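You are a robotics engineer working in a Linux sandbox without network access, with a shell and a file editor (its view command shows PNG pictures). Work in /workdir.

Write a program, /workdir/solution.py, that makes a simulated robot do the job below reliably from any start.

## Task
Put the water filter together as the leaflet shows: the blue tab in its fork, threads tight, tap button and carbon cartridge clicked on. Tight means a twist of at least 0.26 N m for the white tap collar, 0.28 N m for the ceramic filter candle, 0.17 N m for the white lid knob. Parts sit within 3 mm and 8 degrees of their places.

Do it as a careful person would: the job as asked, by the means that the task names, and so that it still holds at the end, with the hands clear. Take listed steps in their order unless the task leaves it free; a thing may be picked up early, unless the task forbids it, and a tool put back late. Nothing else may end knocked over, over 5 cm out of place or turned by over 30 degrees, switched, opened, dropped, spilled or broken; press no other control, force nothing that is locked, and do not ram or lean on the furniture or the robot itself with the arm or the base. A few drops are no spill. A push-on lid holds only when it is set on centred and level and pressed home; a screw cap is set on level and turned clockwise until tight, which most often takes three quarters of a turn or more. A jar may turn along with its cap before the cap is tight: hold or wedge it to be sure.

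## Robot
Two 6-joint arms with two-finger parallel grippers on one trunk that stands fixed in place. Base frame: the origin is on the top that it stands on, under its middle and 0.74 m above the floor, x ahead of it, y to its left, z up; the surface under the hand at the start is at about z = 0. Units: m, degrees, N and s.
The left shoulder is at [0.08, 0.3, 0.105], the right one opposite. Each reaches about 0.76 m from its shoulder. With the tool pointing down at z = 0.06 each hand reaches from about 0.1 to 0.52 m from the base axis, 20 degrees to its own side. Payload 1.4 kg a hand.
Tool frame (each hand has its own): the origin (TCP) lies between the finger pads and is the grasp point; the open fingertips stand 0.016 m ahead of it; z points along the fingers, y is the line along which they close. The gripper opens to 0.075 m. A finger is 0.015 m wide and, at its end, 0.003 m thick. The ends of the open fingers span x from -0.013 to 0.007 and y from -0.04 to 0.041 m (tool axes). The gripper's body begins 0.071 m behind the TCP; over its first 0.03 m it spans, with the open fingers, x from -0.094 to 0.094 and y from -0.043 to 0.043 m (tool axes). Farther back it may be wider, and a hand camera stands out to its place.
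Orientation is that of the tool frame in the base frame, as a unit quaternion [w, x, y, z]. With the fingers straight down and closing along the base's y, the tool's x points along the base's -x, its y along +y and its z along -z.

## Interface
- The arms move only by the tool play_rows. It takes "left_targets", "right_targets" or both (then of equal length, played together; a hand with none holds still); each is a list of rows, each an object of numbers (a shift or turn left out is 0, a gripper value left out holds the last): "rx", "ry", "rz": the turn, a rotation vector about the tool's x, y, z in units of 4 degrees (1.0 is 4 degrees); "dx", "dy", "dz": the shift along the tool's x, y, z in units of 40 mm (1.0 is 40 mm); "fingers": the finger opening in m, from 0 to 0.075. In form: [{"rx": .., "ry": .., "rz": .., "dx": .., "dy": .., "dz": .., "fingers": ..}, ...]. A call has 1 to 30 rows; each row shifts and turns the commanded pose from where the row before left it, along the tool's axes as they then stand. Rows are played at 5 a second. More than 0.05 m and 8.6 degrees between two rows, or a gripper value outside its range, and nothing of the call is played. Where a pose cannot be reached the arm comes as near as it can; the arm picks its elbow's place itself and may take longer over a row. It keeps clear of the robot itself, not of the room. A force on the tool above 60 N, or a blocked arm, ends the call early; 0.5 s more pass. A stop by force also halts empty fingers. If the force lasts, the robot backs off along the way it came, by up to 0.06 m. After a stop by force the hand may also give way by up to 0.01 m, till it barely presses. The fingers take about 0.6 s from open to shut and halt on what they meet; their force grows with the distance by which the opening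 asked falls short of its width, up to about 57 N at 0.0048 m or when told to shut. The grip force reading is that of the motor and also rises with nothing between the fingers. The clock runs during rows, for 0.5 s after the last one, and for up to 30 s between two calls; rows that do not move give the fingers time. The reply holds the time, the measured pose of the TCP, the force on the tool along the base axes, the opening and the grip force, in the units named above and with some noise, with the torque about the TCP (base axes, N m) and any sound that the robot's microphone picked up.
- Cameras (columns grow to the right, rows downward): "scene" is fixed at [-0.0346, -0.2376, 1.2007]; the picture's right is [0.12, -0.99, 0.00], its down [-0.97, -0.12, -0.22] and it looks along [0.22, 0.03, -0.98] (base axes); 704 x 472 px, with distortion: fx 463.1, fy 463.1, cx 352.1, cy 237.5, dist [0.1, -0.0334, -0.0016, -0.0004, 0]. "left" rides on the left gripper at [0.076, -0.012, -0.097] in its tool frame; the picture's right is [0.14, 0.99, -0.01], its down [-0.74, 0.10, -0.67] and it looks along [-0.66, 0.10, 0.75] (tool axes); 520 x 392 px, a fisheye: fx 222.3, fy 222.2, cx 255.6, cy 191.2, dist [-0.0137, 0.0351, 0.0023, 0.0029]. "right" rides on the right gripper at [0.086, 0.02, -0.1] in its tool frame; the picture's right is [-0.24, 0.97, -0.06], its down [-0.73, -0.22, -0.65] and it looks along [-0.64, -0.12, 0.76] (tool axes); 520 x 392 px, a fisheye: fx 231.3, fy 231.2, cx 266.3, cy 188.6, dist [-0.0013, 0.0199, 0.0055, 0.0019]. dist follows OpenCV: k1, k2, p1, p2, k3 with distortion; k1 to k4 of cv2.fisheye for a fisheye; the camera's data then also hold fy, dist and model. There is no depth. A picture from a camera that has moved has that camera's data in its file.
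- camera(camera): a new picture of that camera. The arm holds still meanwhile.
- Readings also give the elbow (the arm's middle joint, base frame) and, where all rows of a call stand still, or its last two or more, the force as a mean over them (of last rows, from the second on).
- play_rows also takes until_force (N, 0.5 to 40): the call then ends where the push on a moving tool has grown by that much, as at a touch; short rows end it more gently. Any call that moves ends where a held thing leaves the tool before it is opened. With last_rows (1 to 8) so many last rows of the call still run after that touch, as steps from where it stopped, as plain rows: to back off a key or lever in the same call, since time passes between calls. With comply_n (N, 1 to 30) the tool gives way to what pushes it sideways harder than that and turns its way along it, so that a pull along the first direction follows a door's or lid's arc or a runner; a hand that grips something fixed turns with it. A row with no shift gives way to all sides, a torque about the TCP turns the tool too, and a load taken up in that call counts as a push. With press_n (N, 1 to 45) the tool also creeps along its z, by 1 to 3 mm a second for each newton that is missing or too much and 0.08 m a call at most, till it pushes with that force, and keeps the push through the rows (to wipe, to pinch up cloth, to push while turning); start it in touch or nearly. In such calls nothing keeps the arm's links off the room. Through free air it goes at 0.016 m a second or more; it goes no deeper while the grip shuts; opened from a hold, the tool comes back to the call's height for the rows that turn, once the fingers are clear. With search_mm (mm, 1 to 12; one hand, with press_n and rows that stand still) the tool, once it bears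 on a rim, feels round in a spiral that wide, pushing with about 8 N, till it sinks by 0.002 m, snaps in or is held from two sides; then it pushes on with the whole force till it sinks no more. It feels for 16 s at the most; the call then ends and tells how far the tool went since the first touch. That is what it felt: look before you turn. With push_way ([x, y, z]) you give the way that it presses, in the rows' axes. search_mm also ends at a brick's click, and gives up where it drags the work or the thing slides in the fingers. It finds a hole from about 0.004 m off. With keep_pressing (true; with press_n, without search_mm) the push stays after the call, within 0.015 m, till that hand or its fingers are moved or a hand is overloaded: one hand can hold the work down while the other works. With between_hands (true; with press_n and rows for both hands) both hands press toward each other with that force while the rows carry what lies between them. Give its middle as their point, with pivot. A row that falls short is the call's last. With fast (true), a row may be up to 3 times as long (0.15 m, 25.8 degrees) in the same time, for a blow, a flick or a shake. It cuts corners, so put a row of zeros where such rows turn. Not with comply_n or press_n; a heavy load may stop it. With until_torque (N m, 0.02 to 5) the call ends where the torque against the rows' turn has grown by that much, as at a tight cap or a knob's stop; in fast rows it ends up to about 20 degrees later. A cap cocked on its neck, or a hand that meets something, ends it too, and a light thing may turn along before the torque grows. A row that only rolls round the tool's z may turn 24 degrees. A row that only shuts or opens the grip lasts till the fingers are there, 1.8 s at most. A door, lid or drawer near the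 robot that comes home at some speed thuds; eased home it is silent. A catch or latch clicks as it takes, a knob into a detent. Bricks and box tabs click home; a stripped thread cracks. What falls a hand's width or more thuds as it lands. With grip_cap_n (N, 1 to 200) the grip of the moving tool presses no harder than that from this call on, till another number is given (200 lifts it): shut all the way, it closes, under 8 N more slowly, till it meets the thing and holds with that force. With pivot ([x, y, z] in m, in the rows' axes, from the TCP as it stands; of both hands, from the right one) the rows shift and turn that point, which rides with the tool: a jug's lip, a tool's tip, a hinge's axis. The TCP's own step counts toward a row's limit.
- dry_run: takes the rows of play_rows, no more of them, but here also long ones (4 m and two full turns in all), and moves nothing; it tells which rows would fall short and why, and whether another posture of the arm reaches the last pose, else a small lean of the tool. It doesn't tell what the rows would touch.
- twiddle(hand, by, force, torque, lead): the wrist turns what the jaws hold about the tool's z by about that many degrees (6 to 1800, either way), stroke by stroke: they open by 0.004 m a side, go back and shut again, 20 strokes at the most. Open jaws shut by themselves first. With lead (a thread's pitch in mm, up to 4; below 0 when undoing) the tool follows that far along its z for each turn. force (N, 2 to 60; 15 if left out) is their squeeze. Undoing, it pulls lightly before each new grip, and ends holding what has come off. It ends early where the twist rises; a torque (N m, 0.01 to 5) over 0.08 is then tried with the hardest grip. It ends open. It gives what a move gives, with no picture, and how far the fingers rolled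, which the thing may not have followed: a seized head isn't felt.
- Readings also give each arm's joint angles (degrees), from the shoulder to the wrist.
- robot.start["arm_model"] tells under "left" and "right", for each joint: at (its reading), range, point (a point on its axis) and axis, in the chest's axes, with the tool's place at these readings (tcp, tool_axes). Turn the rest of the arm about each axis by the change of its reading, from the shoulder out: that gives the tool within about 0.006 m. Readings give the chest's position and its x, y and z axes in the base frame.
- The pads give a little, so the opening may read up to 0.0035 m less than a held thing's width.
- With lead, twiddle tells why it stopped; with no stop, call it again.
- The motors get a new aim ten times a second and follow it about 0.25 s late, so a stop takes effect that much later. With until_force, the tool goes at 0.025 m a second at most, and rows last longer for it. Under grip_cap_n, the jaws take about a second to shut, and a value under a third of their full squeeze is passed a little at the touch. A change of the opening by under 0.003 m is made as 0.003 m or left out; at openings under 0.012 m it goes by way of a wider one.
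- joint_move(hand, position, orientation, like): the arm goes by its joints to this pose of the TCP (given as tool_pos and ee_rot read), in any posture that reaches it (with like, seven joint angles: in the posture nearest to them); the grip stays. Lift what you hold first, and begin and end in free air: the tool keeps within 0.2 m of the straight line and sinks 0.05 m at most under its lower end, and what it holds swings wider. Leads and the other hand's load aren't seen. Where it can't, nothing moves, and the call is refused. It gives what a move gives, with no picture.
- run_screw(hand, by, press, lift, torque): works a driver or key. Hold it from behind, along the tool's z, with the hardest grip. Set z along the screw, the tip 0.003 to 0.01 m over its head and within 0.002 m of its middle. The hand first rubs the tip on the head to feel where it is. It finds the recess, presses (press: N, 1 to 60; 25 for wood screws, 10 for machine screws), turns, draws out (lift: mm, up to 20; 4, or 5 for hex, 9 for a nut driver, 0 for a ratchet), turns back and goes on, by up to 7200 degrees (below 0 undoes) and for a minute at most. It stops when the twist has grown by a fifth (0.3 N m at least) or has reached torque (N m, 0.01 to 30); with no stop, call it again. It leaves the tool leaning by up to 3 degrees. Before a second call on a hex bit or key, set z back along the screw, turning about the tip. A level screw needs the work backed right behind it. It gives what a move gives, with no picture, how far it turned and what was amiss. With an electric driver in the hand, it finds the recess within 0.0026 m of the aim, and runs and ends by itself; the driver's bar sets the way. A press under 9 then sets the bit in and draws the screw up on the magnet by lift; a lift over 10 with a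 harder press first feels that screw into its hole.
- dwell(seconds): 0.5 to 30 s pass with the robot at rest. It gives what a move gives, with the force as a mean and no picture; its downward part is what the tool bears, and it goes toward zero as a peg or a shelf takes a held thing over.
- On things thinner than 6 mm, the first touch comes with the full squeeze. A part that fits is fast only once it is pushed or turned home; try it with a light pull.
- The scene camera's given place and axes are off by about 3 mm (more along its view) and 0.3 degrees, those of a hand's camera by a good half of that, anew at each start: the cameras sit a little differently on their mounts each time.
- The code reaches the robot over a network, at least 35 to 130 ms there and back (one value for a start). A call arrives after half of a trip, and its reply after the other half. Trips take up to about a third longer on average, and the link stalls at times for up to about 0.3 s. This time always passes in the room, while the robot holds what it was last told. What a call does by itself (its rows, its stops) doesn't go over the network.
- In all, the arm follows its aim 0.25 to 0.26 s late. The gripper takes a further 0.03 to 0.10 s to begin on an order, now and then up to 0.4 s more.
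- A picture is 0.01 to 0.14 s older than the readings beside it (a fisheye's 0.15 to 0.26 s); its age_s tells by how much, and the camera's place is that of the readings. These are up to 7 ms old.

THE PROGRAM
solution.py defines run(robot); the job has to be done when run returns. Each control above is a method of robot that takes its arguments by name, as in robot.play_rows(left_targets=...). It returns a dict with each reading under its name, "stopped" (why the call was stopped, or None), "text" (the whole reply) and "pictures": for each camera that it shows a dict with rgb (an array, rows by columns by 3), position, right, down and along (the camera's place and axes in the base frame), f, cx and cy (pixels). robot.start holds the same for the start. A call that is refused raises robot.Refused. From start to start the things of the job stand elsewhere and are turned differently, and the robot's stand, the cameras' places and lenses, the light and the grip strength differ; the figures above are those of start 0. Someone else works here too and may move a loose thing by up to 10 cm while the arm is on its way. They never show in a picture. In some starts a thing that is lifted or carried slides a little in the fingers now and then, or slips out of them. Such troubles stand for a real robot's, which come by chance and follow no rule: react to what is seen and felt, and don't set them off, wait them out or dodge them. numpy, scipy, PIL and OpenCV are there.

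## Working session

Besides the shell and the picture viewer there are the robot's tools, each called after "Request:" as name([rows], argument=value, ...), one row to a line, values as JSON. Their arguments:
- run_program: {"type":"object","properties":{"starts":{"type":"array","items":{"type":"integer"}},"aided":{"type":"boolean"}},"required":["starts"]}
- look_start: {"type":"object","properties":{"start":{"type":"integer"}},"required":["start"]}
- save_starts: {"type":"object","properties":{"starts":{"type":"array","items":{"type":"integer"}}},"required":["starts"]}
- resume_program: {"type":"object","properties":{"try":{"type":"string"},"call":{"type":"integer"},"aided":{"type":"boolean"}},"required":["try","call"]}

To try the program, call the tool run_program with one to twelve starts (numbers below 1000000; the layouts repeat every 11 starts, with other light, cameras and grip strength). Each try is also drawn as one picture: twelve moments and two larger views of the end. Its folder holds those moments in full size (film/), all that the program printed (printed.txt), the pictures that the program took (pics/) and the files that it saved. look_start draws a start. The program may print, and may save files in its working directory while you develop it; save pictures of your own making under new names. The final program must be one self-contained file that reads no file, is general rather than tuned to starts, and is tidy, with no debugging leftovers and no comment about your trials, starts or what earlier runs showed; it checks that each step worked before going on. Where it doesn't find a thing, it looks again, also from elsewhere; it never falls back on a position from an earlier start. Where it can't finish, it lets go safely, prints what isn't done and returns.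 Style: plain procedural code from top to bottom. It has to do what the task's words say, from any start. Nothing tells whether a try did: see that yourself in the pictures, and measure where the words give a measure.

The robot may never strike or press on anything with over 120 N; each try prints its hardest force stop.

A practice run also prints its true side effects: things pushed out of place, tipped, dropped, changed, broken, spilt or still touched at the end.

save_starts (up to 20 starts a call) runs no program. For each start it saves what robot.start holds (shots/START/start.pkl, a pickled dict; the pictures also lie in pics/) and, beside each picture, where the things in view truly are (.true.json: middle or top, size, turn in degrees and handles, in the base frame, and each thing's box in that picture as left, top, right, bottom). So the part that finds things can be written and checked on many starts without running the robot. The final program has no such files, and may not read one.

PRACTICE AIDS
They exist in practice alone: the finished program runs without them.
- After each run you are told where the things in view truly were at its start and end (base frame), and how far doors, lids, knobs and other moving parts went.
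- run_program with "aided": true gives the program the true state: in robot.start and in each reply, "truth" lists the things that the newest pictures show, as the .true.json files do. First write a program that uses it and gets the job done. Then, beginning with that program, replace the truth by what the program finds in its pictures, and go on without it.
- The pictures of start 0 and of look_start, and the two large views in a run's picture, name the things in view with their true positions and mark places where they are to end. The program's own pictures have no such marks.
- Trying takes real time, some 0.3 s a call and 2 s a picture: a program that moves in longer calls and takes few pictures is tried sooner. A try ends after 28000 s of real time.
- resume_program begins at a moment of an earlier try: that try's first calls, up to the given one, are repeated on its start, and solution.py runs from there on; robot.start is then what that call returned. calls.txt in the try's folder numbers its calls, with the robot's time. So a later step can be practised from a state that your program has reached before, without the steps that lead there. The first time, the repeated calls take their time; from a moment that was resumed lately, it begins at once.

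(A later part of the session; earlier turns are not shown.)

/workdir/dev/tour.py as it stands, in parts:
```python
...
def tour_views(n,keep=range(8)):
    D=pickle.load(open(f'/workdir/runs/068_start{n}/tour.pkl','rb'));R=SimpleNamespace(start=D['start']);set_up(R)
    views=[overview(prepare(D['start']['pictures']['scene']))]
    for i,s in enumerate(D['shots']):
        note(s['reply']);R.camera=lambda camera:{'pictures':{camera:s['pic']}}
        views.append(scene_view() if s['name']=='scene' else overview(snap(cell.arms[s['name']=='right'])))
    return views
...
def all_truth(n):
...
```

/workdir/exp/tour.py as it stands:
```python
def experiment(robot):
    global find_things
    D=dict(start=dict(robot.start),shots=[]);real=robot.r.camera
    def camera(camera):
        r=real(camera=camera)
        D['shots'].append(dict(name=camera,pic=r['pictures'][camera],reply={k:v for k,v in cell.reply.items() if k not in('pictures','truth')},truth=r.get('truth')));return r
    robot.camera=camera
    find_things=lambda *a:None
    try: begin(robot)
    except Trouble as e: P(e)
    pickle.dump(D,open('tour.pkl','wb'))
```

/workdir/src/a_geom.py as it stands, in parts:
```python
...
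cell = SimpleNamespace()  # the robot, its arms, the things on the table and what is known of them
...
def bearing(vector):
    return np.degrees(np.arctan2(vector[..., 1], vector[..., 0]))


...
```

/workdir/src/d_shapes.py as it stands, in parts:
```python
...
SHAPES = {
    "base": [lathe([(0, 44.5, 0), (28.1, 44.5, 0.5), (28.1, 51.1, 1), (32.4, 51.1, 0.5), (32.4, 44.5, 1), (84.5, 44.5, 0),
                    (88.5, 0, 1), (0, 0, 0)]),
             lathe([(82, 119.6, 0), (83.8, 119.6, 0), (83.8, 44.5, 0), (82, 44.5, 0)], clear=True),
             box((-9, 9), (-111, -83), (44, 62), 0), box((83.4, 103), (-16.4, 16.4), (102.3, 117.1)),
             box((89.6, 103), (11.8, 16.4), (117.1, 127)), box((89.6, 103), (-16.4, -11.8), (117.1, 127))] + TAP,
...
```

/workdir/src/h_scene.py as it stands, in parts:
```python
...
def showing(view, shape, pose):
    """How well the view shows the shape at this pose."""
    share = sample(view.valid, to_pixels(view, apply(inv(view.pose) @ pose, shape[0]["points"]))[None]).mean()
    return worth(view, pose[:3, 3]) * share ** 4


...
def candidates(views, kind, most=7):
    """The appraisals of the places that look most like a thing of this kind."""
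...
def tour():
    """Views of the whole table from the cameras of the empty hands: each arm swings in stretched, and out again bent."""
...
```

View /tmp/v.jpg

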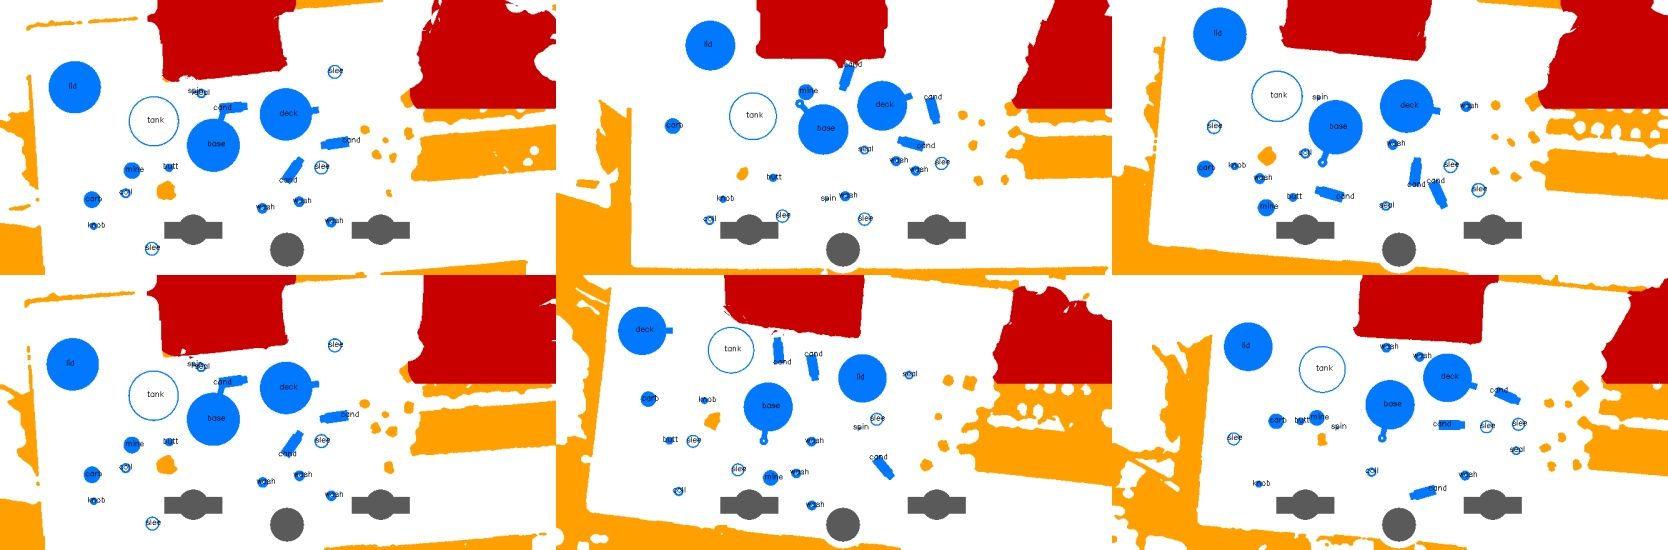

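```bash
cd /workdir && cat src/h_scene.py
```

```text
# ---------------------------------------------------------------- finding the things on the table

# Colours against the table's: brightness, red against blue, green, and roughness; and how far each may be off.
PLAIN = np.array([(-0.05, -0.01, 0.0, 0), (0.3, 0.08, 0.04, 9)])
WHITE = np.array([(0.2, 0.03, 0.0, 0), (0.22, 0.07, 0.04, 9)])
GREY = np.array([(-0.4, -0.05, 0.0, 0), (0.35, 0.09, 0.04, 9)])
STEEL = np.array([(-0.3, -0.12, 0.0, 0.22), (0.5, 0.2, 0.05, 0.13)])
MOTTLED = np.array([(-0.65, -0.04, 0.0, 0.42), (0.8, 0.14, 0.05, 0.13)])
BLACK = np.array([(-1.25, -0.12, 0.0, 0), (0.3, 0.12, 0.05, 9)])
HOLE = np.array([(-1.6, -0.2, 0.0, 0), (0.55, 0.3, 0.12, 9)])
BLUE = np.array([(-0.47, -0.96, -0.06, 0), (0.35, 0.25, 0.12, 9)])
MESH = np.array([(-0.7, -0.55, -0.04, 0), (0.6, 0.3, 0.1, 9)])
GLASS = np.array([(-0.15, -0.15, 0.01, 0), (0.25, 0.12, 0.05, 9)])
RED = np.array([(-0.6, 0.42, -0.14, 0), (0.3, 0.25, 0.08, 9)])
CLAY = np.array([(0.12, 0.27, 0.02, 0), (0.3, 0.11, 0.04, 9)])
# For each kind: how many there are, the least agreement of its edges and of its colours, its circles
# (radius, height) that show from above, and circles of colour. The kinds that are hardest to mistake come first.
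MARKS = {
    "base": (1, 0.42, 0.5, [(84.1, 44.9), (32, 51.3), (83.8, 120.3)], [(82, 85, GLASS)]),
    "lid": (1, 0.4, 0.4, [(86.8, 10)], [(35, 18, BLUE), (72, 14, BLUE)]),
    "deck": (1, 0.35, 0.55, [(79.9, 18.4), (87, 10)], [(25, 18.4, WHITE), (65, 18.4, WHITE)]),
    "tank": (1, 0.42, 0.5, [(83.4, 116.4), (83.4, 0)], [(82, 58, GLASS)]),
    "sleeve": (3, 0.45, 0.5, [(22.9, 69), (20.2, 69)], [(21.5, 68, MESH), (21.5, 50, MESH)]),
    "washer": (3, 0.6, 0.55, [(16.8, 3), (5.9, 3)], [(11.5, 4.5, BLACK), (1, 2, GREY), (24, 0, PLAIN)]),
    "button": (1, 0.6, 0.55, [(13.4, 14.6)], [(2, 18, BLUE), (8, 17, BLUE), (28, 0, PLAIN)]),
    "candle": (3, 0.3, 0.5, [], [(4, 37, CLAY), (14, 28, CLAY), (58, 0, PLAIN)]),
    "collar": (1, 0.58, 0.55, [(15.8, 20.3), (5.2, 20.3)], [(11, 20.3, WHITE), (1, 20.3, HOLE)]),
    "seal": (1, 0.5, 0.5, [(14.9, 3), (10.8, 3)], [(12.8, 4.6, RED), (22, 0, PLAIN), (2, 0, GREY)]),
    "knob": (1, 0.55, 0.6, [(17.3, 24.8)], [(2, 28.5, WHITE), (7, 28, WHITE), (12, 27, WHITE), (34, 0, PLAIN)]),
    "mineral": (1, 0.45, 0.55, [(27.3, 30.6), (12.4, 38)], [(20, 30.6, WHITE), (5, 39.3, WHITE)]),
    "carbon": (1, 0.28, 0.45, [(26.8, 28.4)], [(8, 29.6, MOTTLED), (20, 29.6, MOTTLED), (40, 20, PLAIN)]),
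    "spindle": (1, 0.18, 0.5, [(9.3, 37)], [(0, 26, STEEL), (5, 38, STEEL), (0, 52, STEEL), (22, 30, PLAIN)]),
}


def silhouette(view, shape, margin=2):
    """The pixels that the shape covers."""
    mask = np.zeros_like(view.valid)
    for body in shape:
        points = apply(inv(view.pose) @ body["pose"], body["points"])
        points = np.linspace(points[:, None], points, 7).reshape(-1, 3) if "planes" in body else points
        points = points[points[:, 2] > 0.2 * norm(points)]
        if len(points) > 2 and distances([body], view.pose[:3, 3]) > 0:
            cv2.fillConvexPoly(mask, cv2.convexHull(to_pixels(view, points).clip(-999, 1999).astype(np.int32)), 1)
    return ndimage.binary_dilation(mask, iterations=margin)


def cover(view, shape):
    """Leaves out what the shape hides."""
    view.valid[silhouette(view, [body for body in shape if not body["clear"]])] = 0
    view.field *= view.valid[..., None]


def map_pixels(view, height):
    """The pixel of each place of the table's map, at this height."""
    pixels = to_pixels(view, apply(inv(view.pose), COARSE_MAP + (height + cell.errors[TABLE]) * UP))
    return cv2.resize(np.float32(pixels), MAP.shape[1::-1])


def from_above(view, image, height=0):
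    """The image laid on the table's map, as if all in it were at this height."""
    return sample(image, map_pixels(view, height))


def overview(view):
    """Readies a view for searching: leaves out the robot and takes the colours against the table's."""
    cover(view, arm_shape(cell.arms[0]) + arm_shape(cell.arms[1]) + STAND)
    view.unhidden = view.valid.copy()
    worktop = (from_above(view, view.valid) > 0) & (np.abs(MAP[..., :2] - (320, 0)) < (300, 650)).all(-1)
    columns, rows = map_pixels(view, 0)[worktop][::7].T.astype(int)
    v, u = (np.indices(view.valid.shape).T - (rows.mean(), columns.mean())).T.clip(-0.55 * view.f, 0.55 * view.f) / view.f
    terms, shades = np.stack([u * 0 + 1, u, v, u * u, u * v, v * v], -1), np.log(view.rgb + 0.02)
    factors = np.r_[[np.median(shades[rows, columns], 0)], np.zeros((5, 3))]
    for within in (0.3, 0.2, 0.15, 0.1):
        plain = np.abs(shades[rows, columns] - terms[rows, columns] @ factors - within / 4).max(1) < within
        some = terms[rows[plain], columns[plain]]
        factors = np.linalg.solve(some.T @ some + np.diag([1e-6, 1, 1, 3, 3, 3]), some.T @ shades[rows[plain], columns[plain]])
    rgb = view.rgb / np.exp(terms @ factors)
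    grey = rgb.mean(2) + 0.15
    bright = np.log(grey - 0.05) - 0.08
    rough = np.sqrt(np.abs(ndimage.gaussian_filter(bright ** 2, 2.5) - ndimage.gaussian_filter(bright, 2.5) ** 2))
    view.tone = np.float32(np.stack([bright, (rgb[..., 0] - rgb[..., 2]) / grey, (rgb[..., 1] - rgb.mean(2)) / grey, rough], -1))
    sharp = gradients(np.float32(rgb))[0] > 0.07 ** 2
    view.busy = sharp | (np.abs(ndimage.gaussian_filter(view.tone[..., :3], (1, 1, 0)) - (-0.3, -0.03, 0)) > (0.5, 0.15, 0.07)).any(-1)
    return view


def like(tones, valid, colour):
    """How well the tones agree with the colour, from 0 to 1."""
    return np.float32(np.where(valid, np.exp(-0.25 * (tones - colour[0]) ** 2 @ colour[1] ** -2), 0.4))


def ring_means(image, radius):
    """The image's mean on a circle round each place of the map; of an edge field, what runs along the circle."""
    count = int(radius / PITCH) + 3
    offsets = PITCH * (np.arange(-count, count + 1)[:, None] * 1j + np.arange(-count, count + 1))
    ring = np.exp(-0.5 * ((np.abs(offsets) - radius) / 1.2) ** 2)
    if image.ndim == 2:
        return cv2.filter2D(image, -1, ring / ring.sum())
    kernel = ring / ring.sum() * np.exp(2j * np.angle(offsets))
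    return cv2.filter2D(image[..., 0], -1, kernel.real) + cv2.filter2D(image[..., 1], -1, kernel.imag)


def likeness(view, kind, size):
    """For each place of the map, how much it looks like a thing of this kind."""
    rings, colours = MARKS[kind][3:]
    edges = [ring_means(edge_field(from_above(view, view.image, z), from_above(view, view.valid, z), view.noise), r * size)
             for r, z in rings]
    shades = [ring_means(from_above(view, like(view.tone, view.valid, colour), z), r * size) for r, z, colour in colours]
    return 1.5 * np.abs(np.prod(shades, 0)) ** (1 / len(shades)) + sum(edges) / max(len(edges), 1)


def colour_match(view, kind, pose):
    """How well the colours agree with a thing of this kind at the pose, or at each of a stack."""
    marks = [(circle(radius, height, 12), colour) for radius, height, colour in MARKS[kind][4]]
    if kind == "candle":
        marks = [(np.array([(-10, y, z) for y in across for z in along]), colour) for across, along, colour
                 in (((-11, 0, 11), (20, 32, 44, 56, 68), CLAY), ((-7, 7), (7, 84), WHITE))]
    if kind == "deck":
        marks.append((circle(5, 12, 4) + (99, 0, 0), BLUE))
    spots = [(to_pixels(view, apply(inv(view.pose) @ pose, points)), colour) for points, colour in marks]
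    shades = [like(sample(view.tone, at), sample(view.valid, at), colour).mean(-1) for at, colour in spots]
    return np.prod(shades, 0) ** (1 / len(shades))


def worth(view, places):
    """How well the view would show each of these places, if nothing hid it."""
    rays = view.pose[:3, 3] - places
    return np.float32(np.maximum(view.f * rays[..., 2] / norm(rays) ** 2 - 0.1, 0.01) ** 2)


def showing(view, shape, pose):
    """How well the view shows the shape at this pose."""
    share = sample(view.valid, to_pixels(view, apply(inv(view.pose) @ pose, shape[0]["points"]))[None]).mean()
    return worth(view, pose[:3, 3]) * share ** 4


def sliding(pose, doubt):
    """The spread of a fit that only slides a thing over the table."""
    return np.r_[pose[:2, :3].T, np.zeros((3, 2))] * doubt


def fit_near(view, kind, place):
    """The best fit of a thing of this kind that rests near the place, in its usual way."""
    shape, poses = SHAPES[kind], resting(kind, place + cell.errors[TABLE] * UP, np.arange(0.0, 360.0, 5.0), 90 * (kind == "candle"))
    spread = np.eye(6)[:, (0, 1, 5)] * (3, 3, 3)
    if kind == "candle":
        poses = np.concatenate([shift(x, y) @ poses[:36] for x in range(-18, 19, 4) for y in range(-18, 19, 4)])
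        pose = poses[colour_match(view, kind, poses).argmax()]
        poses, spread = (pose, turned_round(kind, pose) @ shift(z=5)), np.eye(6)[:, (1, 2, 3)] * (3, 4, 5)
    elif kind == "deck":
        poses = poses[[colour_match(view, kind, poses).argmax()]]
    elif kind == "base":
        poses = poses[np.argsort([agreement(view, visible_edges(view, shape[2:], pose, []), pose) for pose in poses])[-3:]]
    else:
        poses, spread = poses[:1], spread[:, :2]
    return max((fit(view, shape, pose, spread, []) for pose in poses), key=lambda found: found.score)


def appraise(views, kind, place):
    """Fits a thing of this kind near the place, in the views that show it best.
    Gives the agreement of its edges and of its colours over these views, and its pose."""
    weights = np.sqrt([showing(view, SHAPES[kind], resting(kind, place, 0, 90 * (kind == "candle"))) + 1e-9 for view in views])
    some = [i for i in np.argsort(-weights)[:8] if weights[i] > 0.3 * weights.max()]
    pose = max((fit_near(views[i], kind, place) for i in some[:3]), key=lambda found: found.score).pose
    fits = [fit(views[i], SHAPES[kind], pose, sliding(pose, 2.2), []) for i in some]
    scores = [(found.score, colour_match(views[i], kind, found.pose)) for i, found in zip(some, fits)]
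    return *np.average(scores, 0, weights[some]), np.median([found.pose for found in fits], 0)


def candidates(views, kind, most=7):
    """The appraisals of the places that look most like a thing of this kind."""
    weights = [worth(view, MAP) * cv2.blur(np.float32(from_above(view, view.valid, 12)), (15, 15)) ** 4 for view in views]
    alike = sum(weight * cv2.dilate(likeness(view, kind, cell.size), None, iterations=2 * (len(views) > 1))
                for view, weight in zip(views, weights)) / (sum(weights) + 1e-5)
    for place, radius in (footprint(it) for it in standing() if footprint(it)[1] < 60):
        alike[norm(MAP[..., :2] - place) < radius + 3] = -9
    alike[(distances(cell.clutter[1:], MAP - (30, 0, 0)) <= 0) | (distances(STAND, MAP) <= 0)] = -9
    best, found = alike.max(), []
    while len(found) < most and alike.max() > best - 0.7:
        place = MAP[np.unravel_index(alike.argmax(), alike.shape)]
        alike[norm(MAP - place) < (50 if kind == "candle" else 1.3 * SHAPES[kind][0]["high"][0] + 12)] = -9
        found.append(appraise(views, kind, place))
    return found


def size_seen(views):
    """The size of the parts against their shapes, from the large round ones."""
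    sizes = np.arange(0.82, 1.13, 0.02)
    merits = np.array([[likeness(view, kind, size).max() for size in sizes] for kind in ("lid", "tank") for view in views])
    clearest = np.argsort(merits.max(1) - np.median(merits, 1))[-5:]
    return np.average(sizes, weights=np.exp(8 * merits[clearest].sum(0)))


def footprint(thing):
    return place_of(thing.kind, thing.pose)[:2], thing.shape[0]["high"][0] * size_of(thing.pose)


def apart(kind, pose):
    """Whether a thing of this kind has room at the pose, beside, on or in the known ones."""
    place, radius = place_of(kind, pose), SHAPES[kind][0]["high"][0] * cell.size
    inside = apply(pose, circle(0.7 * radius, SHAPES[kind][0]["high"][2] / 2, 12))
    if cell.fitted and (distances(placed(cell.built, cell.base.pose), inside) < -1).mean() > 0.5:
        return False
    return all(norm(place[:2] - footprint(it)[0]) > (0.4 if {kind, it.kind} <= {"seal", "washer"} else 0.8) * (radius + footprint(it)[1])
               or radius < 60 < footprint(it)[1] and (it.kind == "tank" or place[2] > cell.errors[TABLE] + 6) for it in standing())


def missing(kind):
    return MARKS[kind][0] - cell.fitted.count(kind) - sum(it.kind == kind for it in cell.things)


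def believed(kind, found):
    """The poses of those candidates that may be further things of this kind, the likeliest first."""
    for score, colour, pose in sorted(found, key=lambda each: -each[0] * each[1]):
        place = place_of(kind, pose)
        new = all(norm(place[:2] - footprint(it)[0]) > 12 for it in cell.mistaken if it.kind == kind)
        if missing(kind) > 0 and score > MARKS[kind][1] and colour > MARKS[kind][2] and new and apart(kind, pose):
            yield pose


def register(views, thing):
    """Lets the filter learn from a large thing in the hands' views that show it, and places them all anew."""
    shows = [showing(view, thing.shape, thing.pose) for view in views]
    for i in np.argsort(shows)[::-1]:
        if shows[i] > 0.008:
            locate(take_up(views[i]), thing)
    for view in views:
        take_up(view)


def find_bare_base(scene, views):
    """Finds the base in each view by itself, since the views do not agree well yet, and takes the pose that most bear out."""
    found = [(score, pose) for view in [scene] + views for score, _, pose in candidates([view], "base", 1)
             if score > MARKS["base"][1] and showing(view, SHAPES["base"], pose) > 0.008]

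    def support(pose):
        return sum(score * np.exp(-norm(offset_of(inv(pose) @ each) / (70, 70, 70, 20, 20, 20)) ** 2) for score, each in found)

    if found:
        pose = max(found, key=lambda each: each[0] * support(each[1]))[1]
        overhead = fit(scene, SHAPES["base"], pose, np.eye(6)[:, (0, 1, 5)] * (25, 25, 3), [])
        cell.base = new_thing("base", overhead.pose if overhead.score > 0.4 else pose)
        cell.things.append(cell.base)
        forget(BASE, [8, 8, 3] if overhead.score > 0.4 else [25, 25, 4])
        register(views, cell.base)


def find_things(scene, views):
    """Adds the missing things that show in the scene view and the hands' views, and maps what else stands on the table."""
    doubt, first, cell.clutter = cell.doubt.copy(), not cell.size, []
    cell.size = cell.size or size_seen([scene] + views[1::2])
    if missing("base"):
        find_bare_base(scene, views)
    for view in [scene] + views:
        cover(view, sum((placed(thing.shape, thing.pose) for thing in standing()), []))
    for kind in list(MARKS)[1:]:
        for pose in believed(kind, candidates([scene] + views, kind)) if missing(kind) and kind not in cell.toppled else ():
            cell.things.append(thing := new_thing(kind, pose))
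            if first and kind in WIDE:
                watch(thing, 8)
                register(views, thing)
            for view in [scene] + views:
                cover(view, placed(thing.shape, thing.pose))
        if kind in ("tank", "spindle"):  # the last of the large parts, and of all
            map_clutter([scene] + views)
    cell.doubt += 0.1 * doubt * first  # later looks from close by count for more than these


def morphed(area, operation, width):
    disc = cv2.getStructuringElement(cv2.MORPH_ELLIPSE, (int(width / PITCH) | 1,) * 2)
    return cv2.morphologyEx(np.uint8(area), operation, disc) > 0


def map_clutter(views):
    """Maps what is not bare table in most views that show it: low things, and large bright ones that stand tall."""
    known = sum((placed(thing.shape, thing.pose) for thing in standing()), [])
    seen, taken, bright = (np.zeros(MAP.shape[:2]) for _ in range(3))
    for view in views:
        shows = from_above(view, view.valid * ~silhouette(view, known, 5)) > 0
        busy, weight = shows & (from_above(view, np.uint8(view.busy)) > 0), shows * np.sqrt(worth(view, MAP))
        bright += weight * morphed(busy & (from_above(view, view.tone)[..., 0] > -0.7), cv2.MORPH_CLOSE, 70)
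        seen, taken = seen + weight, taken + weight * morphed(busy, cv2.MORPH_CLOSE, 24)
    low = morphed(morphed(taken > 0.7 * seen + 0.02, cv2.MORPH_OPEN, 14), cv2.MORPH_ERODE, 4)
    low &= distances(STAND, MAP) > 22
    tall = (bright > 0.6 * seen) & (MAP[..., 0] > 450)
    tall &= morphed(morphed(tall, cv2.MORPH_OPEN, 110), cv2.MORPH_DILATE, 50)
    cell.clutter, cell.bare = [heap(low, 45), heap(tall, 290, 0.2)], ~low & ~tall


def scene_view():
    picture = cell.robot.camera(camera="scene")["pictures"]["scene"]
    return overview(prepare(picture))


def changed(view):
    """The pixels in which a scene view differs from the first one."""
    ratio = np.log(view.rgb + 0.2) - np.log(cell.first_view.rgb + 0.2)
    return norm(ndimage.gaussian_filter(ratio - np.median(ratio, (0, 1)), (1, 1, 0))) > 0.12


def still_there(view, thing):
    """Whether the thing shows where it was, or cannot be seen there."""
    area = silhouette(view, placed(thing.shape, thing.pose))
    if (view.valid[area] == 0).mean() > 0.3 or (changed(view) | cell.first_view.valid)[area & (view.valid > 0)].mean() < 0.1:
        return True
    found = fit(view, thing.shape, thing.pose, sliding(thing.pose, 4), [])
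    edges, colours = MARKS[thing.kind][1:3]
    return found.score > 0.85 * edges and colour_match(view, thing.kind, found.pose) > 0.9 * colours


def tour():
    """Views of the whole table from the cameras of the empty hands: each arm swings in stretched, and out again bent."""
    postures = [(heading, 14, 62, 84, 64, 95) for heading in range(-95, 60, 29)]
    postures += [(heading, -14, 92, 84, 120, -85) for heading in range(50, -130, -35)]
    views = []
    for arm in [arm for arm in cell.arms if not arm.load]:
        for posture in postures:
            joints = np.array([posture, np.subtract(posture, (0, 12, 18, 0, 0, 0))])
            for goal in true_tool(arm, joints)[clearance(arm, joints, 0, obstacles()) == ROOM][:1]:
                travel(arm, goal, 0)
                views.append(overview(snap(arm)))
        park(arm, 105)
    return views


def survey():
    """Looks over the table with the arms swung aside, and drops the things that are gone.
    The hands' cameras then look for all that is missing. Gives the scene view."""
    for arm in cell.arms:
        park(arm, 105)
    scene = scene_view()
    cell.first_view = cell.first_view or scene
    kept = [arm.load for arm in cell.arms] + [find_base(scene)] if cell.base else []
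    cell.things = [it for it in cell.things if any(it is each for each in kept) or still_there(scene, it)]
    cell.base = None if missing("base") else cell.base
    if any(missing(kind) > (bool(cell.loose) and kind == cell.loose.kind) for kind in set(MARKS) - cell.toppled):
        find_things(scene, tour())
    cover(scene, sum((placed(thing.shape, thing.pose) for thing in standing()), []))
    loosen(BASE, [8, 8, 2])
    return scene


def find_base(view):
    """Finds the filter again if it has been moved, and leaves it out of the view. Gives it, unless it is still bare."""
    base = cell.base
    if cell.fitted or cell.loose:
        near, far = (fit(view, base.shape, base.pose, np.eye(6)[:, (0, 1, 5)] * spread, []) for spread in ((7, 7, 1), (45, 45, 8)))
        base.pose = far.pose if far.score > near.score + 0.08 else base.pose
        cover(view, placed(base.shape, base.pose))
        return base
```

```bash
cd /workdir && cat src/a_geom.py src/c_vision.py src/d_shapes.py; cat dev/tsur.py; ls -la /tmp/map*.png
```

```text
"""Puts the water filter together in the leaflet's order. Lengths are in mm, angles in degrees."""
import re
from contextlib import suppress
from types import SimpleNamespace

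import cv2
import numpy as np
from numpy.linalg import inv
from scipy import ndimage
from scipy.spatial import ConvexHull
from scipy.spatial.transform import Rotation
from scipy.special import expit

UP = np.array([0.0, 0.0, 1.0])
cell = SimpleNamespace()  # the robot, its arms, the things on the table and what is known of them


class Trouble(Exception):
    """A step did not work out."""


class Lost(Trouble):
    """A thing is not where it was last seen."""


# ---------------------------------------------------------------- poses
# A pose is a 4 x 4 matrix. A thing's pose also holds its size against the shapes given below.

def shift(x=0.0, y=0.0, z=0.0):
    pose = np.eye(4)
    pose[:3, 3] = x, y, z
    return pose


def spin(axis, degrees):
    """The turn about the axis "x", "y" or "z"; a stack of them for an array of angles."""
    i, j = {"x": (1, 2), "y": (2, 0), "z": (0, 1)}[axis]
    pose = np.tile(np.eye(4), np.shape(degrees) + (1, 1))
    pose[..., i, i] = pose[..., j, j] = np.cos(np.radians(degrees))
    pose[..., j, i] = np.sin(np.radians(degrees))
    pose[..., i, j] = -pose[..., j, i]
    return pose


def nudge(offset):
    """The pose with this shift (first three values) and rotation vector (last three)."""
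    pose = shift(*offset[:3])
    pose[:3, :3] = cv2.Rodrigues(np.radians(np.array(offset[3:6], float)))[0]
    return pose


def offset_of(pose):
    return np.r_[pose[:3, 3], Rotation.from_matrix(pose[:3, :3]).as_rotvec(degrees=True)]


def grow(factor):
    return np.diag([factor, factor, factor, 1.0])


def size_of(pose):
    return norm(pose[:3, 0])


def apply(pose, points):
    return np.asarray(points, float) @ np.swapaxes(pose[..., :3, :3], -1, -2) + (
        pose[:3, 3] if pose.ndim == 2 else pose[..., None, :3, 3])


def norm(vectors):
    return np.linalg.norm(vectors, axis=-1)


def wrap(degrees):
    return (degrees + 180.0) % 360.0 - 180.0


def bearing(vector):
    return np.degrees(np.arctan2(vector[..., 1], vector[..., 0]))


def lean(pose):
    return np.degrees(np.arccos(np.clip(pose[2, 2] / size_of(pose), -1, 1)))


def lies(pose):
    return 45 < lean(pose) < 135


def slopes_of(function, values):
    """The derivatives of the function by each of the values, along the last axis."""
    here = function(values)
    return np.stack([function(values + 1e-3 * step) - here for step in np.eye(len(values))], -1) * 1e3


# ---------------------------------------------------------------- pictures and edge fitting

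def to_pixels(view, points):
    """Pixels of points that are given in the camera's axes."""
    k = view.dist
    x, y, z = points[..., 0], points[..., 1], points[..., 2]
    if view.model == "fisheye":
        r = np.hypot(x, y) + 1e-12
        a = np.minimum(np.arctan2(r, z), 1.5)
        gain = a * (1 + a ** 2 * (k[0] + a ** 2 * (k[1] + a ** 2 * (k[2] + a ** 2 * k[3])))) / r
        u, v = x * gain, y * gain
    else:
        x, y = x / np.maximum(z, 1), y / np.maximum(z, 1)
        r2 = np.minimum(x * x + y * y, 2.0)
        gain = 1 + r2 * (k[0] + r2 * (k[1] + r2 * k[4]))
        u = x * gain + 2 * k[2] * x * y + k[3] * (r2 + 2 * x * x)
        v = y * gain + k[2] * (r2 + 2 * y * y) + 2 * k[3] * x * y
    return np.stack([view.f * u + view.cx, view.fy * v + view.cy], -1)


def sample(image, pixels):
    flat = pixels.reshape(-1, pixels.shape[-2], 2).astype(np.float32, copy=False)
    return cv2.remap(image, flat, None, cv2.INTER_LINEAR).reshape(pixels.shape[:-1] + image.shape[2:])


def camera_pose(picture):
    pose = shift(*np.array(picture["position"]) * 1000)
    axes = np.array([picture["right"], picture["down"], picture["along"]]).T
    pose[:3, :3] = Rotation.from_matrix(axes).as_matrix()
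    return pose


def gradients(image):
    """The edges' power at each pixel, and that power as a vector at twice their angle."""
    smooth = cv2.GaussianBlur(image, (0, 0), 1.0)
    gx, gy = (cv2.Sobel(smooth, -1, *order, scale=0.125) for order in ((1, 0), (0, 1)))
    xx, yy, xy = (cv2.transform(a * b, np.ones((1, image.shape[2]))) for a, b in ((gx, gx), (gy, gy), (gx, gy)))
    return xx + yy, np.stack([xx - yy, 2 * xy], -1)


def edge_field(image, valid, noise):
    power, doubled = gradients(image)
    return (doubled * (valid / (power + (3 * noise) ** 2))[..., None]).astype(np.float32)


def prepare(picture):
    """A view: the picture with its camera's pose, its valid area and its edge directions."""
    view = SimpleNamespace(**{key: picture[key] for key in ("f", "fy", "cx", "cy", "dist", "model")})
    view.pose, view.arm = camera_pose(picture), None
    rgb = picture["rgb"].astype(np.float32)
    view.valid = np.ones(rgb.shape[:2], np.uint8)
    if view.model == "fisheye":
        v, u = np.indices(view.valid.shape)
        radius = np.hypot(u - view.cx, v - view.cy)
        lit = cv2.blur(rgb.max(2), (3, 3)) > 25
        view.valid = (radius < np.percentile(radius[lit], 99.9) - 5).astype(np.uint8)
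    view.valid[:3] = view.valid[-3:] = view.valid[:, :3] = view.valid[:, -3:] = 0
    view.rgb = rgb / np.percentile(rgb[view.valid > 0], 85, axis=0).astype(np.float32)
    grey = view.rgb.mean(2, keepdims=True)
    view.image = np.concatenate([grey, view.rgb - grey], 2)
    view.noise = max(float(np.sqrt(np.percentile(gradients(view.image)[0][view.valid > 0], 35))), 0.002)
    view.field = edge_field(view.image, view.valid, view.noise)
    return view


def visible_edges(view, shape, pose, screen):
    """The shape's edges that are hidden neither by itself nor by the screen."""
    points, ways, weights = outline(shape, apply(inv(pose), view.pose[:3, 3]), 3.5 / view.f)
    seen = ~hidden(placed(shape, pose) + screen, apply(pose, points), view.pose[:3, 3])
    return points[seen], ways[seen], weights[seen]


def project(view, pose, points, ways):
    """Pixels of these edge points and the edges' normals there."""
    frame = inv(view.pose) @ pose
    pixels = to_pixels(view, apply(frame, points))
    along = to_pixels(view, apply(frame, points + ways * 0.1)) - pixels
    along /= norm(along)[:, None] + 1e-12
    return pixels, np.stack([-along[:, 1], along[:, 0]], 1)


def edge_scores(field, pixels, normals, weights):
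    """How well edges at these pixels (last axis but one) agree with the picture: 0 by chance, 1 at best."""
    doubled = np.stack([normals[:, 0] ** 2 - normals[:, 1] ** 2, 2 * normals[:, 0] * normals[:, 1]], 1)
    found = sample(field, pixels).reshape(pixels.shape[:-2] + (-1,))
    return found @ (doubled * weights[:, None]).ravel() / (weights.sum() + 1e-9)


def agreement(view, edges, pose):
    """How well those of the edges that lie in the picture agree with it."""
    if not len(edges[0]):
        return 0.0
    pixels, normals = project(view, pose, *edges[:2])
    return float(edge_scores(view.field, pixels[None], normals, edges[2] * sample(view.valid, pixels[None])[0])[0])


def edge_offsets(view, pixels, normals, reach):
    """For each point, how far along its normal the picture's edge lies, and how clear that edge is."""
    across = np.arange(-reach - 1.5, reach + 1.51, 0.25)
    along = np.stack([normals[:, 1], -normals[:, 0]], 1)
    strip = sum(sample(view.image, (pixels + along * t)[:, None] + normals[:, None] * across[:, None])
                for t in (-1.5, -0.5, 0.5, 1.5)) / 4
    slope = norm(ndimage.gaussian_filter1d(strip, 2.4, axis=1, order=1, mode="nearest")) * 4
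    clear = slope ** 2 / (slope ** 2 + (4 * view.noise) ** 2)
    peak = (slope >= np.roll(slope, 1, 1)) & (slope > np.roll(slope, -1, 1)) & (np.abs(across) <= reach)
    merit = peak * np.sqrt(slope) * clear * np.exp(-0.5 * (across / (0.6 * reach)) ** 2)
    rows, best = np.arange(len(pixels)), np.clip(merit.argmax(1), 1, len(across) - 2)
    low, mid, high = slope[rows, best - 1], slope[rows, best], slope[rows, best + 1]
    offsets = across[best] + 0.125 * np.clip((high - low) / (2 * mid - low - high + 1e-12), -1, 1)
    return offsets, clear[rows, best] * peak[rows, best] * (sample(view.valid, pixels[None])[0] > 0)


def pixel_slopes(view, pose, spread, values, points):
    frame = inv(view.pose) @ pose
    return slopes_of(lambda v: to_pixels(view, apply(frame @ nudge(spread @ v), points)), values)


def refine(view, edges, pose, spread, values, reaches):
    """Draws the edges onto the picture's edges, starting from these values."""
    points, ways, weights = edges
    for reach in reaches:
        pixels, normals = project(view, pose @ nudge(spread @ values), points, ways)
        offsets, clear = edge_offsets(view, pixels, normals, reach)
        slopes = np.einsum("ni,nik->nk", normals, pixel_slopes(view, pose, spread, values, points))
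        step = np.zeros(len(values))
        for width in (1.0, 0.5, 0.3, 0.3):
            trust = clear * weights / (1 + ((offsets - slopes @ step) / (width * reach)) ** 2) ** 2
            trust *= 3 / (1 + trust.sum() / 60)
            information = slopes.T @ (slopes * trust[:, None]) + np.eye(len(values))
            step = np.linalg.solve(information, slopes.T @ (trust * offsets) - values)
        values = values + step
    found = pose @ nudge(spread @ values)
    return SimpleNamespace(pose=found, values=values, doubt=inv(information), score=agreement(view, edges, found))


def match(view, edges, pose, spread):
    """The best fit of the edges near pose. spread turns values of 0 +- 1 into offsets in the pose's axes."""
    points, ways, weights = edges
    count = spread.shape[1]
    pixels, normals = project(view, pose, points, ways)
    some = np.flatnonzero(sample(view.valid, pixels[None])[0] > 0) if len(points) else []
    if len(some) < 12:
        return SimpleNamespace(pose=pose, values=np.zeros(count), doubt=np.eye(count), score=0.0)
    some = some[::len(some) // 200 + 1]
    rng = np.random.default_rng(0)
    slopes = pixel_slopes(view, pose, spread, np.zeros(count), points[some]).reshape(-1, count)
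    metric = np.linalg.cholesky(slopes.T @ slopes / len(some) + 1e-6 * np.eye(count))
    guesses = rng.normal(size=(int(np.clip(25 * (metric ** 2).sum(), 300, 8000)), count)) * 1.3
    for blur, keep in ((2.5, 60), (2.0, 40), (1.2, 25), (0.5, 5)):
        moved = pixels[some] + (guesses @ slopes.T).reshape(len(guesses), -1, 2)
        field = cv2.GaussianBlur(view.field, (0, 0), blur)
        merit = edge_scores(field, moved, normals[some], weights[some]) - 0.003 * (guesses ** 2).sum(1)
        guesses, best = guesses[np.argsort(-merit)], []
        while len(guesses) and len(best) < keep:
            best.append(guesses[0])
            guesses = guesses[norm((guesses - guesses[0]) @ metric) > max(blur, 1.5)]
        scatter = np.linalg.cholesky(inv(2 * np.eye(count) + metric @ metric.T * (1.2 / blur) ** 2))
        guesses = np.concatenate([best, np.repeat(best, 40, 0) + rng.normal(size=(len(best) * 40, count)) @ scatter.T])
    fits = [refine(view, edges, pose, spread, values, (4, 3, 2.5, 2, 1.5)) for values in best]
    return max(fits, key=lambda found: found.score - 0.004 * found.values @ found.values)


def fit(view, shape, pose, spread, screen):
    """Fits the shape to the view; once more with fresh edges if it lay far from pose."""
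    spread = np.diag(spread) if np.ndim(spread) == 1 else spread
    found = match(view, visible_edges(view, shape, pose, screen), pose, spread)
    edges = visible_edges(view, shape, found.pose, screen)
    if found.score > 0.1 and len(edges[0]) > 12:
        found = refine(view, edges, pose, spread, found.values, (3, 2, 1.5, 1.5))
    return found


# ---------------------------------------------------------------- the parts and the gripper

TAP_Y = -124.1
STUDS = [(45.1 * np.cos(a), 45.1 * np.sin(a)) for a in np.radians([60, 180, 300])]
TAP = [lathe([(5.4, 88.5, 1), (10.4, 88.5, 1), (10.4, 71.8, 0.5), (14.8, 71.8, 1), (14.8, 38.1, 1), (4.5, 38.1, 0),
              (4.5, 22, 0.5), (0, 22, 0), (0, 50, 0), (5.4, 50, 0)], 0, TAP_Y)]
SHAPES = {
    "base": [lathe([(0, 44.5, 0), (28.1, 44.5, 0.5), (28.1, 51.1, 1), (32.4, 51.1, 0.5), (32.4, 44.5, 1), (84.5, 44.5, 0),
                    (88.5, 0, 1), (0, 0, 0)]),
             lathe([(82, 119.6, 0), (83.8, 119.6, 0), (83.8, 44.5, 0), (82, 44.5, 0)], clear=True),
             box((-9, 9), (-111, -83), (44, 62), 0), box((83.4, 103), (-16.4, 16.4), (102.3, 117.1)),
             box((89.6, 103), (11.8, 16.4), (117.1, 127)), box((89.6, 103), (-16.4, -11.8), (117.1, 127))] + TAP,
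    "spindle": [lathe([(0, 60.2, 0), (3.6, 60.2, 1), (4.8, 58.6, 0.5), (4.8, 38, 0.5), (9.3, 38, 1), (9.3, 35.5, 0.5),
                       (4.8, 35.5, 0), (4.8, 1, 1), (0, 0, 0)])],
    "seal": [lathe([(10.8, 4.6, 1), (14.9, 4.6, 1), (14.9, 0, 1), (10.8, 0, 1)])],
    "collar": [lathe([(5.2, 20.3, 1), (15.8, 20.3, 1), (15.8, 0, 1), (10.8, 0, 0), (10.8, 16, 0), (5.2, 16, 0)])],
    "button": [lathe([(0, 18, 0), (7, 17, 0), (13.4, 14.6, 1), (13.4, 0, 1), (5, 0, 1), (5, 9, 0), (0, 9, 0)])],
    "mineral": [lathe([(0, 39.3, 0), (11, 39.3, 0), (12.4, 38, 1), (12.4, 30.6, 0.5), (27.3, 30.6, 1), (27.3, 26.2, 1),
                       (27.3, 4.9, 1), (27.3, 0, 1), (0, 0, 0)])],
    "carbon": [lathe([(0, 29.6, 0), (24.5, 29.6, 0), (26.8, 28.4, 1), (26.8, 4.9, 1), (27.2, 0, 1), (0, 0, 0)])],
    "deck": [lathe([(0, 44.1, 0), (8.5, 44.1, 1), (8.5, 19.8, 1), (77.8, 19.8, 0), (79.9, 17.7, 0.7), (79.9, 12.6, 0.3),
                    (87, 12.4, 0.3), (87, 7.2, 1), (80, 7.2, 0), (80, 0, 0), (0, 0, 0)]),
             box((86, 110.8), (-10.3, 10.3), (8.2, 11.8))] + [post(x, y, 5, 38.1, 19.8) for x, y in STUDS],
    "washer": [lathe([(5.9, 4.5, 1), (16.8, 4.5, 1), (16.8, 0, 1), (5.9, 0, 1)])],
    "candle": [lathe([(0, 92.8, 0), (12.7, 92.8, 0), (14.2, 91.3, 1), (14.2, 78.2, 1), (18.8, 71.6, 0), (18.8, 15.7, 1),
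                      (18.9, 0, 1), (5.3, 0, 1), (5.3, 14, 0), (0, 14, 0)])],
    "sleeve": [lathe([(20.2, 69, 1), (22.9, 69, 1), (22.9, 62.3, 1), (22.9, 6, 1), (22.9, 0, 1), (20.2, 0, 0)])],
    "tank": [lathe([(81.7, 116, 0), (83.8, 116, 0), (83.8, 0, 0), (81.7, 0, 0)], clear=True)],
    "lid": [lathe([(0, 46.8, 0), (2, 46.8, 1), (3, 45.8, 0), (3, 35.3, 1), (11.4, 35.3, 1), (11.4, 20.5, 1),
                   (87, 12.2, 1), (87, 7, 1), (80, 7, 0), (80, 0, 0), (0, 0, 0)])],
    "knob": [lathe([(0, 28.7, 0), (12.8, 28.7, 0.3), (17, 25.4, 1), (17, 17.5, 0.5), (14.3, 15.3, 0.5), (11.5, 15.3, 0),
                    (11.5, 0, 1), (3.3, 0, 1), (3.3, 12, 0), (0, 12, 0)])],
}
# The angles by which a loose part may lean when at rest; the first is the usual one.
LEANS = {"spindle": (0, 82.6), "candle": (90, 0), "sleeve": (0, 90), "knob": (0, 73, 90, 180),
         "collar": (0, 90, 180), "button": (0, 90, 180), "mineral": (0, 90), "carbon": (0, 90), "seal": (0, 90), "washer": (0, 90)}
FINGER_RIDGE = np.array([(-45.5, 1.7, -31.2), (-4.9, -0.5, 13.2), (6.5, 0.0, 15.4), (7.0, 2.2, 14.8),
                         (7.0, 7.15, -12.4), (7.0, 21.2, -46.0)])


def resting(kind, place, turn, angle):
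    """The pose of a part that rests on the place, turned and leaning by these angles."""
    body = SHAPES[kind][0]
    leaning = spin("y", angle) @ shift(z=-body["high"][2] / 2)
    return shift(*place) @ spin("z", turn) @ grow(cell.size) @ shift(z=-apply(leaning, body["points"])[:, 2].min()) @ leaning


def place_of(kind, pose):
    """The place on which a part with this pose rests."""
    body = SHAPES[kind][0]
    return np.r_[apply(pose, body["high"] * UP / 2)[:2], apply(pose, body["points"])[:, 2].min()]


def turned_round(kind, pose):
    place = place_of(kind, pose)
    return shift(*place) @ spin("z", 180) @ shift(*-place) @ pose


def gripper_shape(opening):
    tip = [(-7, 0.3, 16.5), (8, 0.3, 16.5), (-7, 3, 16.5), (8, 3, 16.5),
           (-31, 0.3, -12), (8, 0.3, -12), (-31, 8.5, -12), (8, 8.5, -12)]
    root = tip[4:] + [(-58, 0.5, -38), (-95, 1, -50), (-95, 25, -50), (8, 25, -50),
                      (-95, 1, -72), (8, 1, -72), (-95, 25, -72), (8, 25, -72)]
    fingers = [hull([(x, side * (y + opening / 2), z) for x, y, z in corners], 0)
               for side in (1, -1) for corners in (tip, root)]
    return fingers + [box((-96, 13), (-52, 52), (-97, -62), 0), box((-76, -12), (-33, 33), (-200, -97), 0)]


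def gripper_balls(opening, camera):
    """Balls (x, y, z, radius) that outline the hand."""
    balls = []
    for z in (15, 10, 4, -3, -11, -20, -29, -39, -50, -62):
        back, thick = np.interp(z, (-50, -39, 0, 15), (-94, -53, -18, -5)), np.interp(z, (-50, -12, 15), (25, 7, 3))
        for x in np.linspace(back, 7, int((7 - back) / (6 - z / 7)) + 2):
            balls += [(x, side * (opening / 2 + y), z, 0) for side in (1, -1) for y in (0, thick)[x not in (back, 7):]]
    balls += [(x, y, -80, 19) for x in (-79, -54, -29, -4) for y in (-35, -12, 12, 35)]
    balls += [(-44, 0, z, 33) for z in (-115, -140, -165)]
    return np.array(balls + [(x, camera[1], -105, 10) for x in (15, 35, 55)] + [(*camera + (7, 0, -8), 24)])


def finger_edges(opening):
    points, ways = [], []
    for side in (1, -1):
        ridge = (FINGER_RIDGE + (0, opening / 2, 0)) * (1, side, 1)
        for a, b in zip(ridge, ridge[1:]):
            count = int(norm(b - a) / 3 + 0.6)
            points += [a + (b - a) * (k + 0.5) / count for k in range(count)]
            ways += [(b - a) / norm(b - a)] * count
    return np.array(points), np.array(ways), np.ones(len(points))
# whole first survey on the recorded tours
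exec(open('/workdir/dev/tour.py').read())
exec('def draw'+open('/workdir/dev/map.py').read().split('def draw')[1])
_c=candidates
def candidates(views,kind,*a):
    o=_c(views,kind,*a)
    if len(views)>1:
        for sc,col,pose in o:
            p=place_of(kind,pose);d,k,q=min(((norm(p[:2]-place_of(k,q)[:2]),k,q) for k,q in T),key=lambda x:x[0])
            if apart(kind,pose): R.append(dict(n=n,kind=kind,score=sc,colour=float(col),pose=pose,true=k==kind and d<20,near=k if d<40 else '',d=d))
    return o
if __name__=='__main__':
  for n in map(int,sys.argv[1:]):
    t0=time.time();V=tour_views(n,range(7));s,T=all_truth(n);R=[];DBG=[]
    T=[(k,resting(k,q[:3,3],0,90) if k=='candle' and lean(q)<45 else q) for k,q in T if not setattr(cell,'size',s)];cell.size=None
    find_things(V[1],V[2:]);E=[]
    for t in cell.things: E.append((min(norm(place_of(t.kind,t.pose)[:2]-place_of(k,q)[:2]) for k,q in T+[(t.kind,np.eye(4))] if k==t.kind),t.kind))
    print(n,f'{time.time()-t0:.0f}s size {cell.size/s:.3f} missing',[k for k in MARKS if missing(k)],'med %.0f'%np.median([e for e,k in E]),*[f'{k}{e:.0f}' for e,k in sorted(E)[-3:]],flush=True)
    pickle.dump(R,open(f'/tmp/tdet{n}.pkl','wb'));cv2.imwrite(f'/tmp/map{n}.png',draw());pickle.dump((cell.errors,cell.doubt,cell.things,cell.size),open(f'/tmp/sur{n}.pkl','wb'))
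-rw-r--r-- 1 agent agent 17441 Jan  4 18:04 /tmp/map18.png
-rw-r--r-- 1 agent agent 19916 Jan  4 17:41 /tmp/map28.png
-rw-r--r-- 1 agent agent 17962 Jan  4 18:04 /tmp/map30.png
-rw-r--r-- 1 agent agent 16304 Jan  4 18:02 /tmp/map35.png
-rw-r--r-- 1 agent agent 18447 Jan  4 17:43 /tmp/map36.png
-rw-r--r-- 1 agent agent 18495 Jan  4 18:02 /tmp/map38.png
-rw-r--r-- 1 agent agent 16829 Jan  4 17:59 /tmp/map42.png
-rw-r--r-- 1 agent agent 21129 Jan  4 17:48 /tmp/map44.png
-rw-r--r-- 1 agent agent 20685 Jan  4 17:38 /tmp/map45.png
-rw-r--r-- 1 agent agent 17299 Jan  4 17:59 /tmp/map53.png
-rw-r--r-- 1 agent agent 19832 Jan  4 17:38 /tmp/map54.png
-rw-r--r-- 1 agent agent 21152 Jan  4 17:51 /tmp/map59.png
```

```bash
cd /workdir && cat dev/tour.py; cat > /tmp/tb.py <<'E'
exec(open('/workdir/dev/tour.py').read())
for n in map(int,sys.argv[1:]):
    V=tour_views(n,range(7));s,T=all_truth(n);cell.size=s;cell.clutter=[]
    tb=[q for k,q in T if k=='base'][0]
    print(n,'true',tb[:3,3].round(),bearing(tb[:3,0]).round())
    for i,view in enumerate(V[1:]):
        for score,col,pose in candidates([view],'base',1):
            if score>0.35: print('  ',i,round(score,2),round(float(col),2),pose[:3,3].round(),bearing(pose[:3,0]).round(),round(float(showing(view,SHAPES['base'],pose)),4))
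E
(python3 /tmp/tb.py 53 > /tmp/a.txt 2>&1 & python3 /tmp/tb.py 35 > /tmp/b.txt 2>&1; wait); cat /tmp/a.txt /tmp/b.txt
```

```text
# offline harness for the tour data
exec(open('/workdir/dev/det.py').read().split("\nif __name__")[0])
import time
np.set_printoptions(precision=2,suppress=True,linewidth=200)
TOURS=[45,28,53,35,18,42,54,38,36,30,44,59]
def tour_views(n,keep=range(8)):
    D=pickle.load(open(f'/workdir/runs/068_start{n}/tour.pkl','rb'));R=SimpleNamespace(start=D['start']);set_up(R)
    views=[overview(prepare(D['start']['pictures']['scene']))]
    for i,s in enumerate(D['shots']):
        note(s['reply']);R.camera=lambda camera:{'pictures':{camera:s['pic']}}
        views.append(scene_view() if s['name']=='scene' else overview(snap(cell.arms[s['name']=='right'])))
    return views
def sheet(I,w=390,h=294,n=4):
    I=[cv2.resize(i,(w,h),interpolation=cv2.INTER_AREA) for i in I];I+=[I[0]*0]*(-len(I)%n)
    cv2.imwrite('/tmp/v.jpg',np.vstack([np.hstack(I[k:k+n]) for k in range(0,len(I),n)])[:,:,::-1])
def all_truth(n):
    D=pickle.load(open(f'/workdir/runs/068_start{n}/tour.pkl','rb'));L=[]
    for s in D['shots']:
        for t in s['truth'] or []:
            if not any(u['name']==t['name'] and norm(np.subtract(u['centre'],t['centre']))<0.015 for u in L): L.append(t)
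    s,T=truths(L);z0=T[0][1][2,3]
    T=[(k,shift(z=-z0)@q) for k,q in T];old=getattr(cell,'size',None);cell.size=s
    T=[(k,resting(k,q[:3,3],0,90) if k=='candle' else q) for k,q in T];cell.size=old
    for t in pickle.load(open(f'/workdir/dev/cells/cell{n%11}.pkl','rb'))['things']:
        if sum(k==t.kind for k,q in T)<MARKS[t.kind][0] and all(norm(place_of(k,q)[:2]-place_of(t.kind,t.pose)[:2])>25 for k,q in T if k==t.kind): T.append((t.kind,t.pose))
    if n%11==6: T.append(('knob',shift(142,293)@grow(s)))
    return s,T
53 true [338. 237.   0.] -95.0
   0 0.6 0.76 [329. 231.   0.] -95.0 0.0355
   2 0.63 0.73 [328. 230.   0.] 0.0 0.0483
   3 0.57 0.83 [333. 238.   0.] -95.0 0.1168
   4 0.53 0.9 [334. 236.   0.] 74.0 0.1689
   7 0.46 0.82 [333. 254.   0.] 103.0 0.2173
   10 0.37 0.68 [311. 216.   0.] 55.0 0.0155
   18 0.5 0.76 [325. 246.   0.] -92.0 0.1131
35 true [387.  63.   0.] -97.0
   0 0.63 0.81 [381.  49.   0.] -97.0 0.0538
   4 0.55 0.74 [408.  85.   0.] -95.0 0.1808
   5 0.52 0.81 [405.  55.   0.] -100.0 0.0286
   6 0.41 0.59 [ 480. -155.    0.] 132.0 0.0763
   16 0.41 0.78 [384.  35.   0.] 107.0 0.0884
   17 0.45 0.86 [391.  63.   0.] 21.0 0.1654
```

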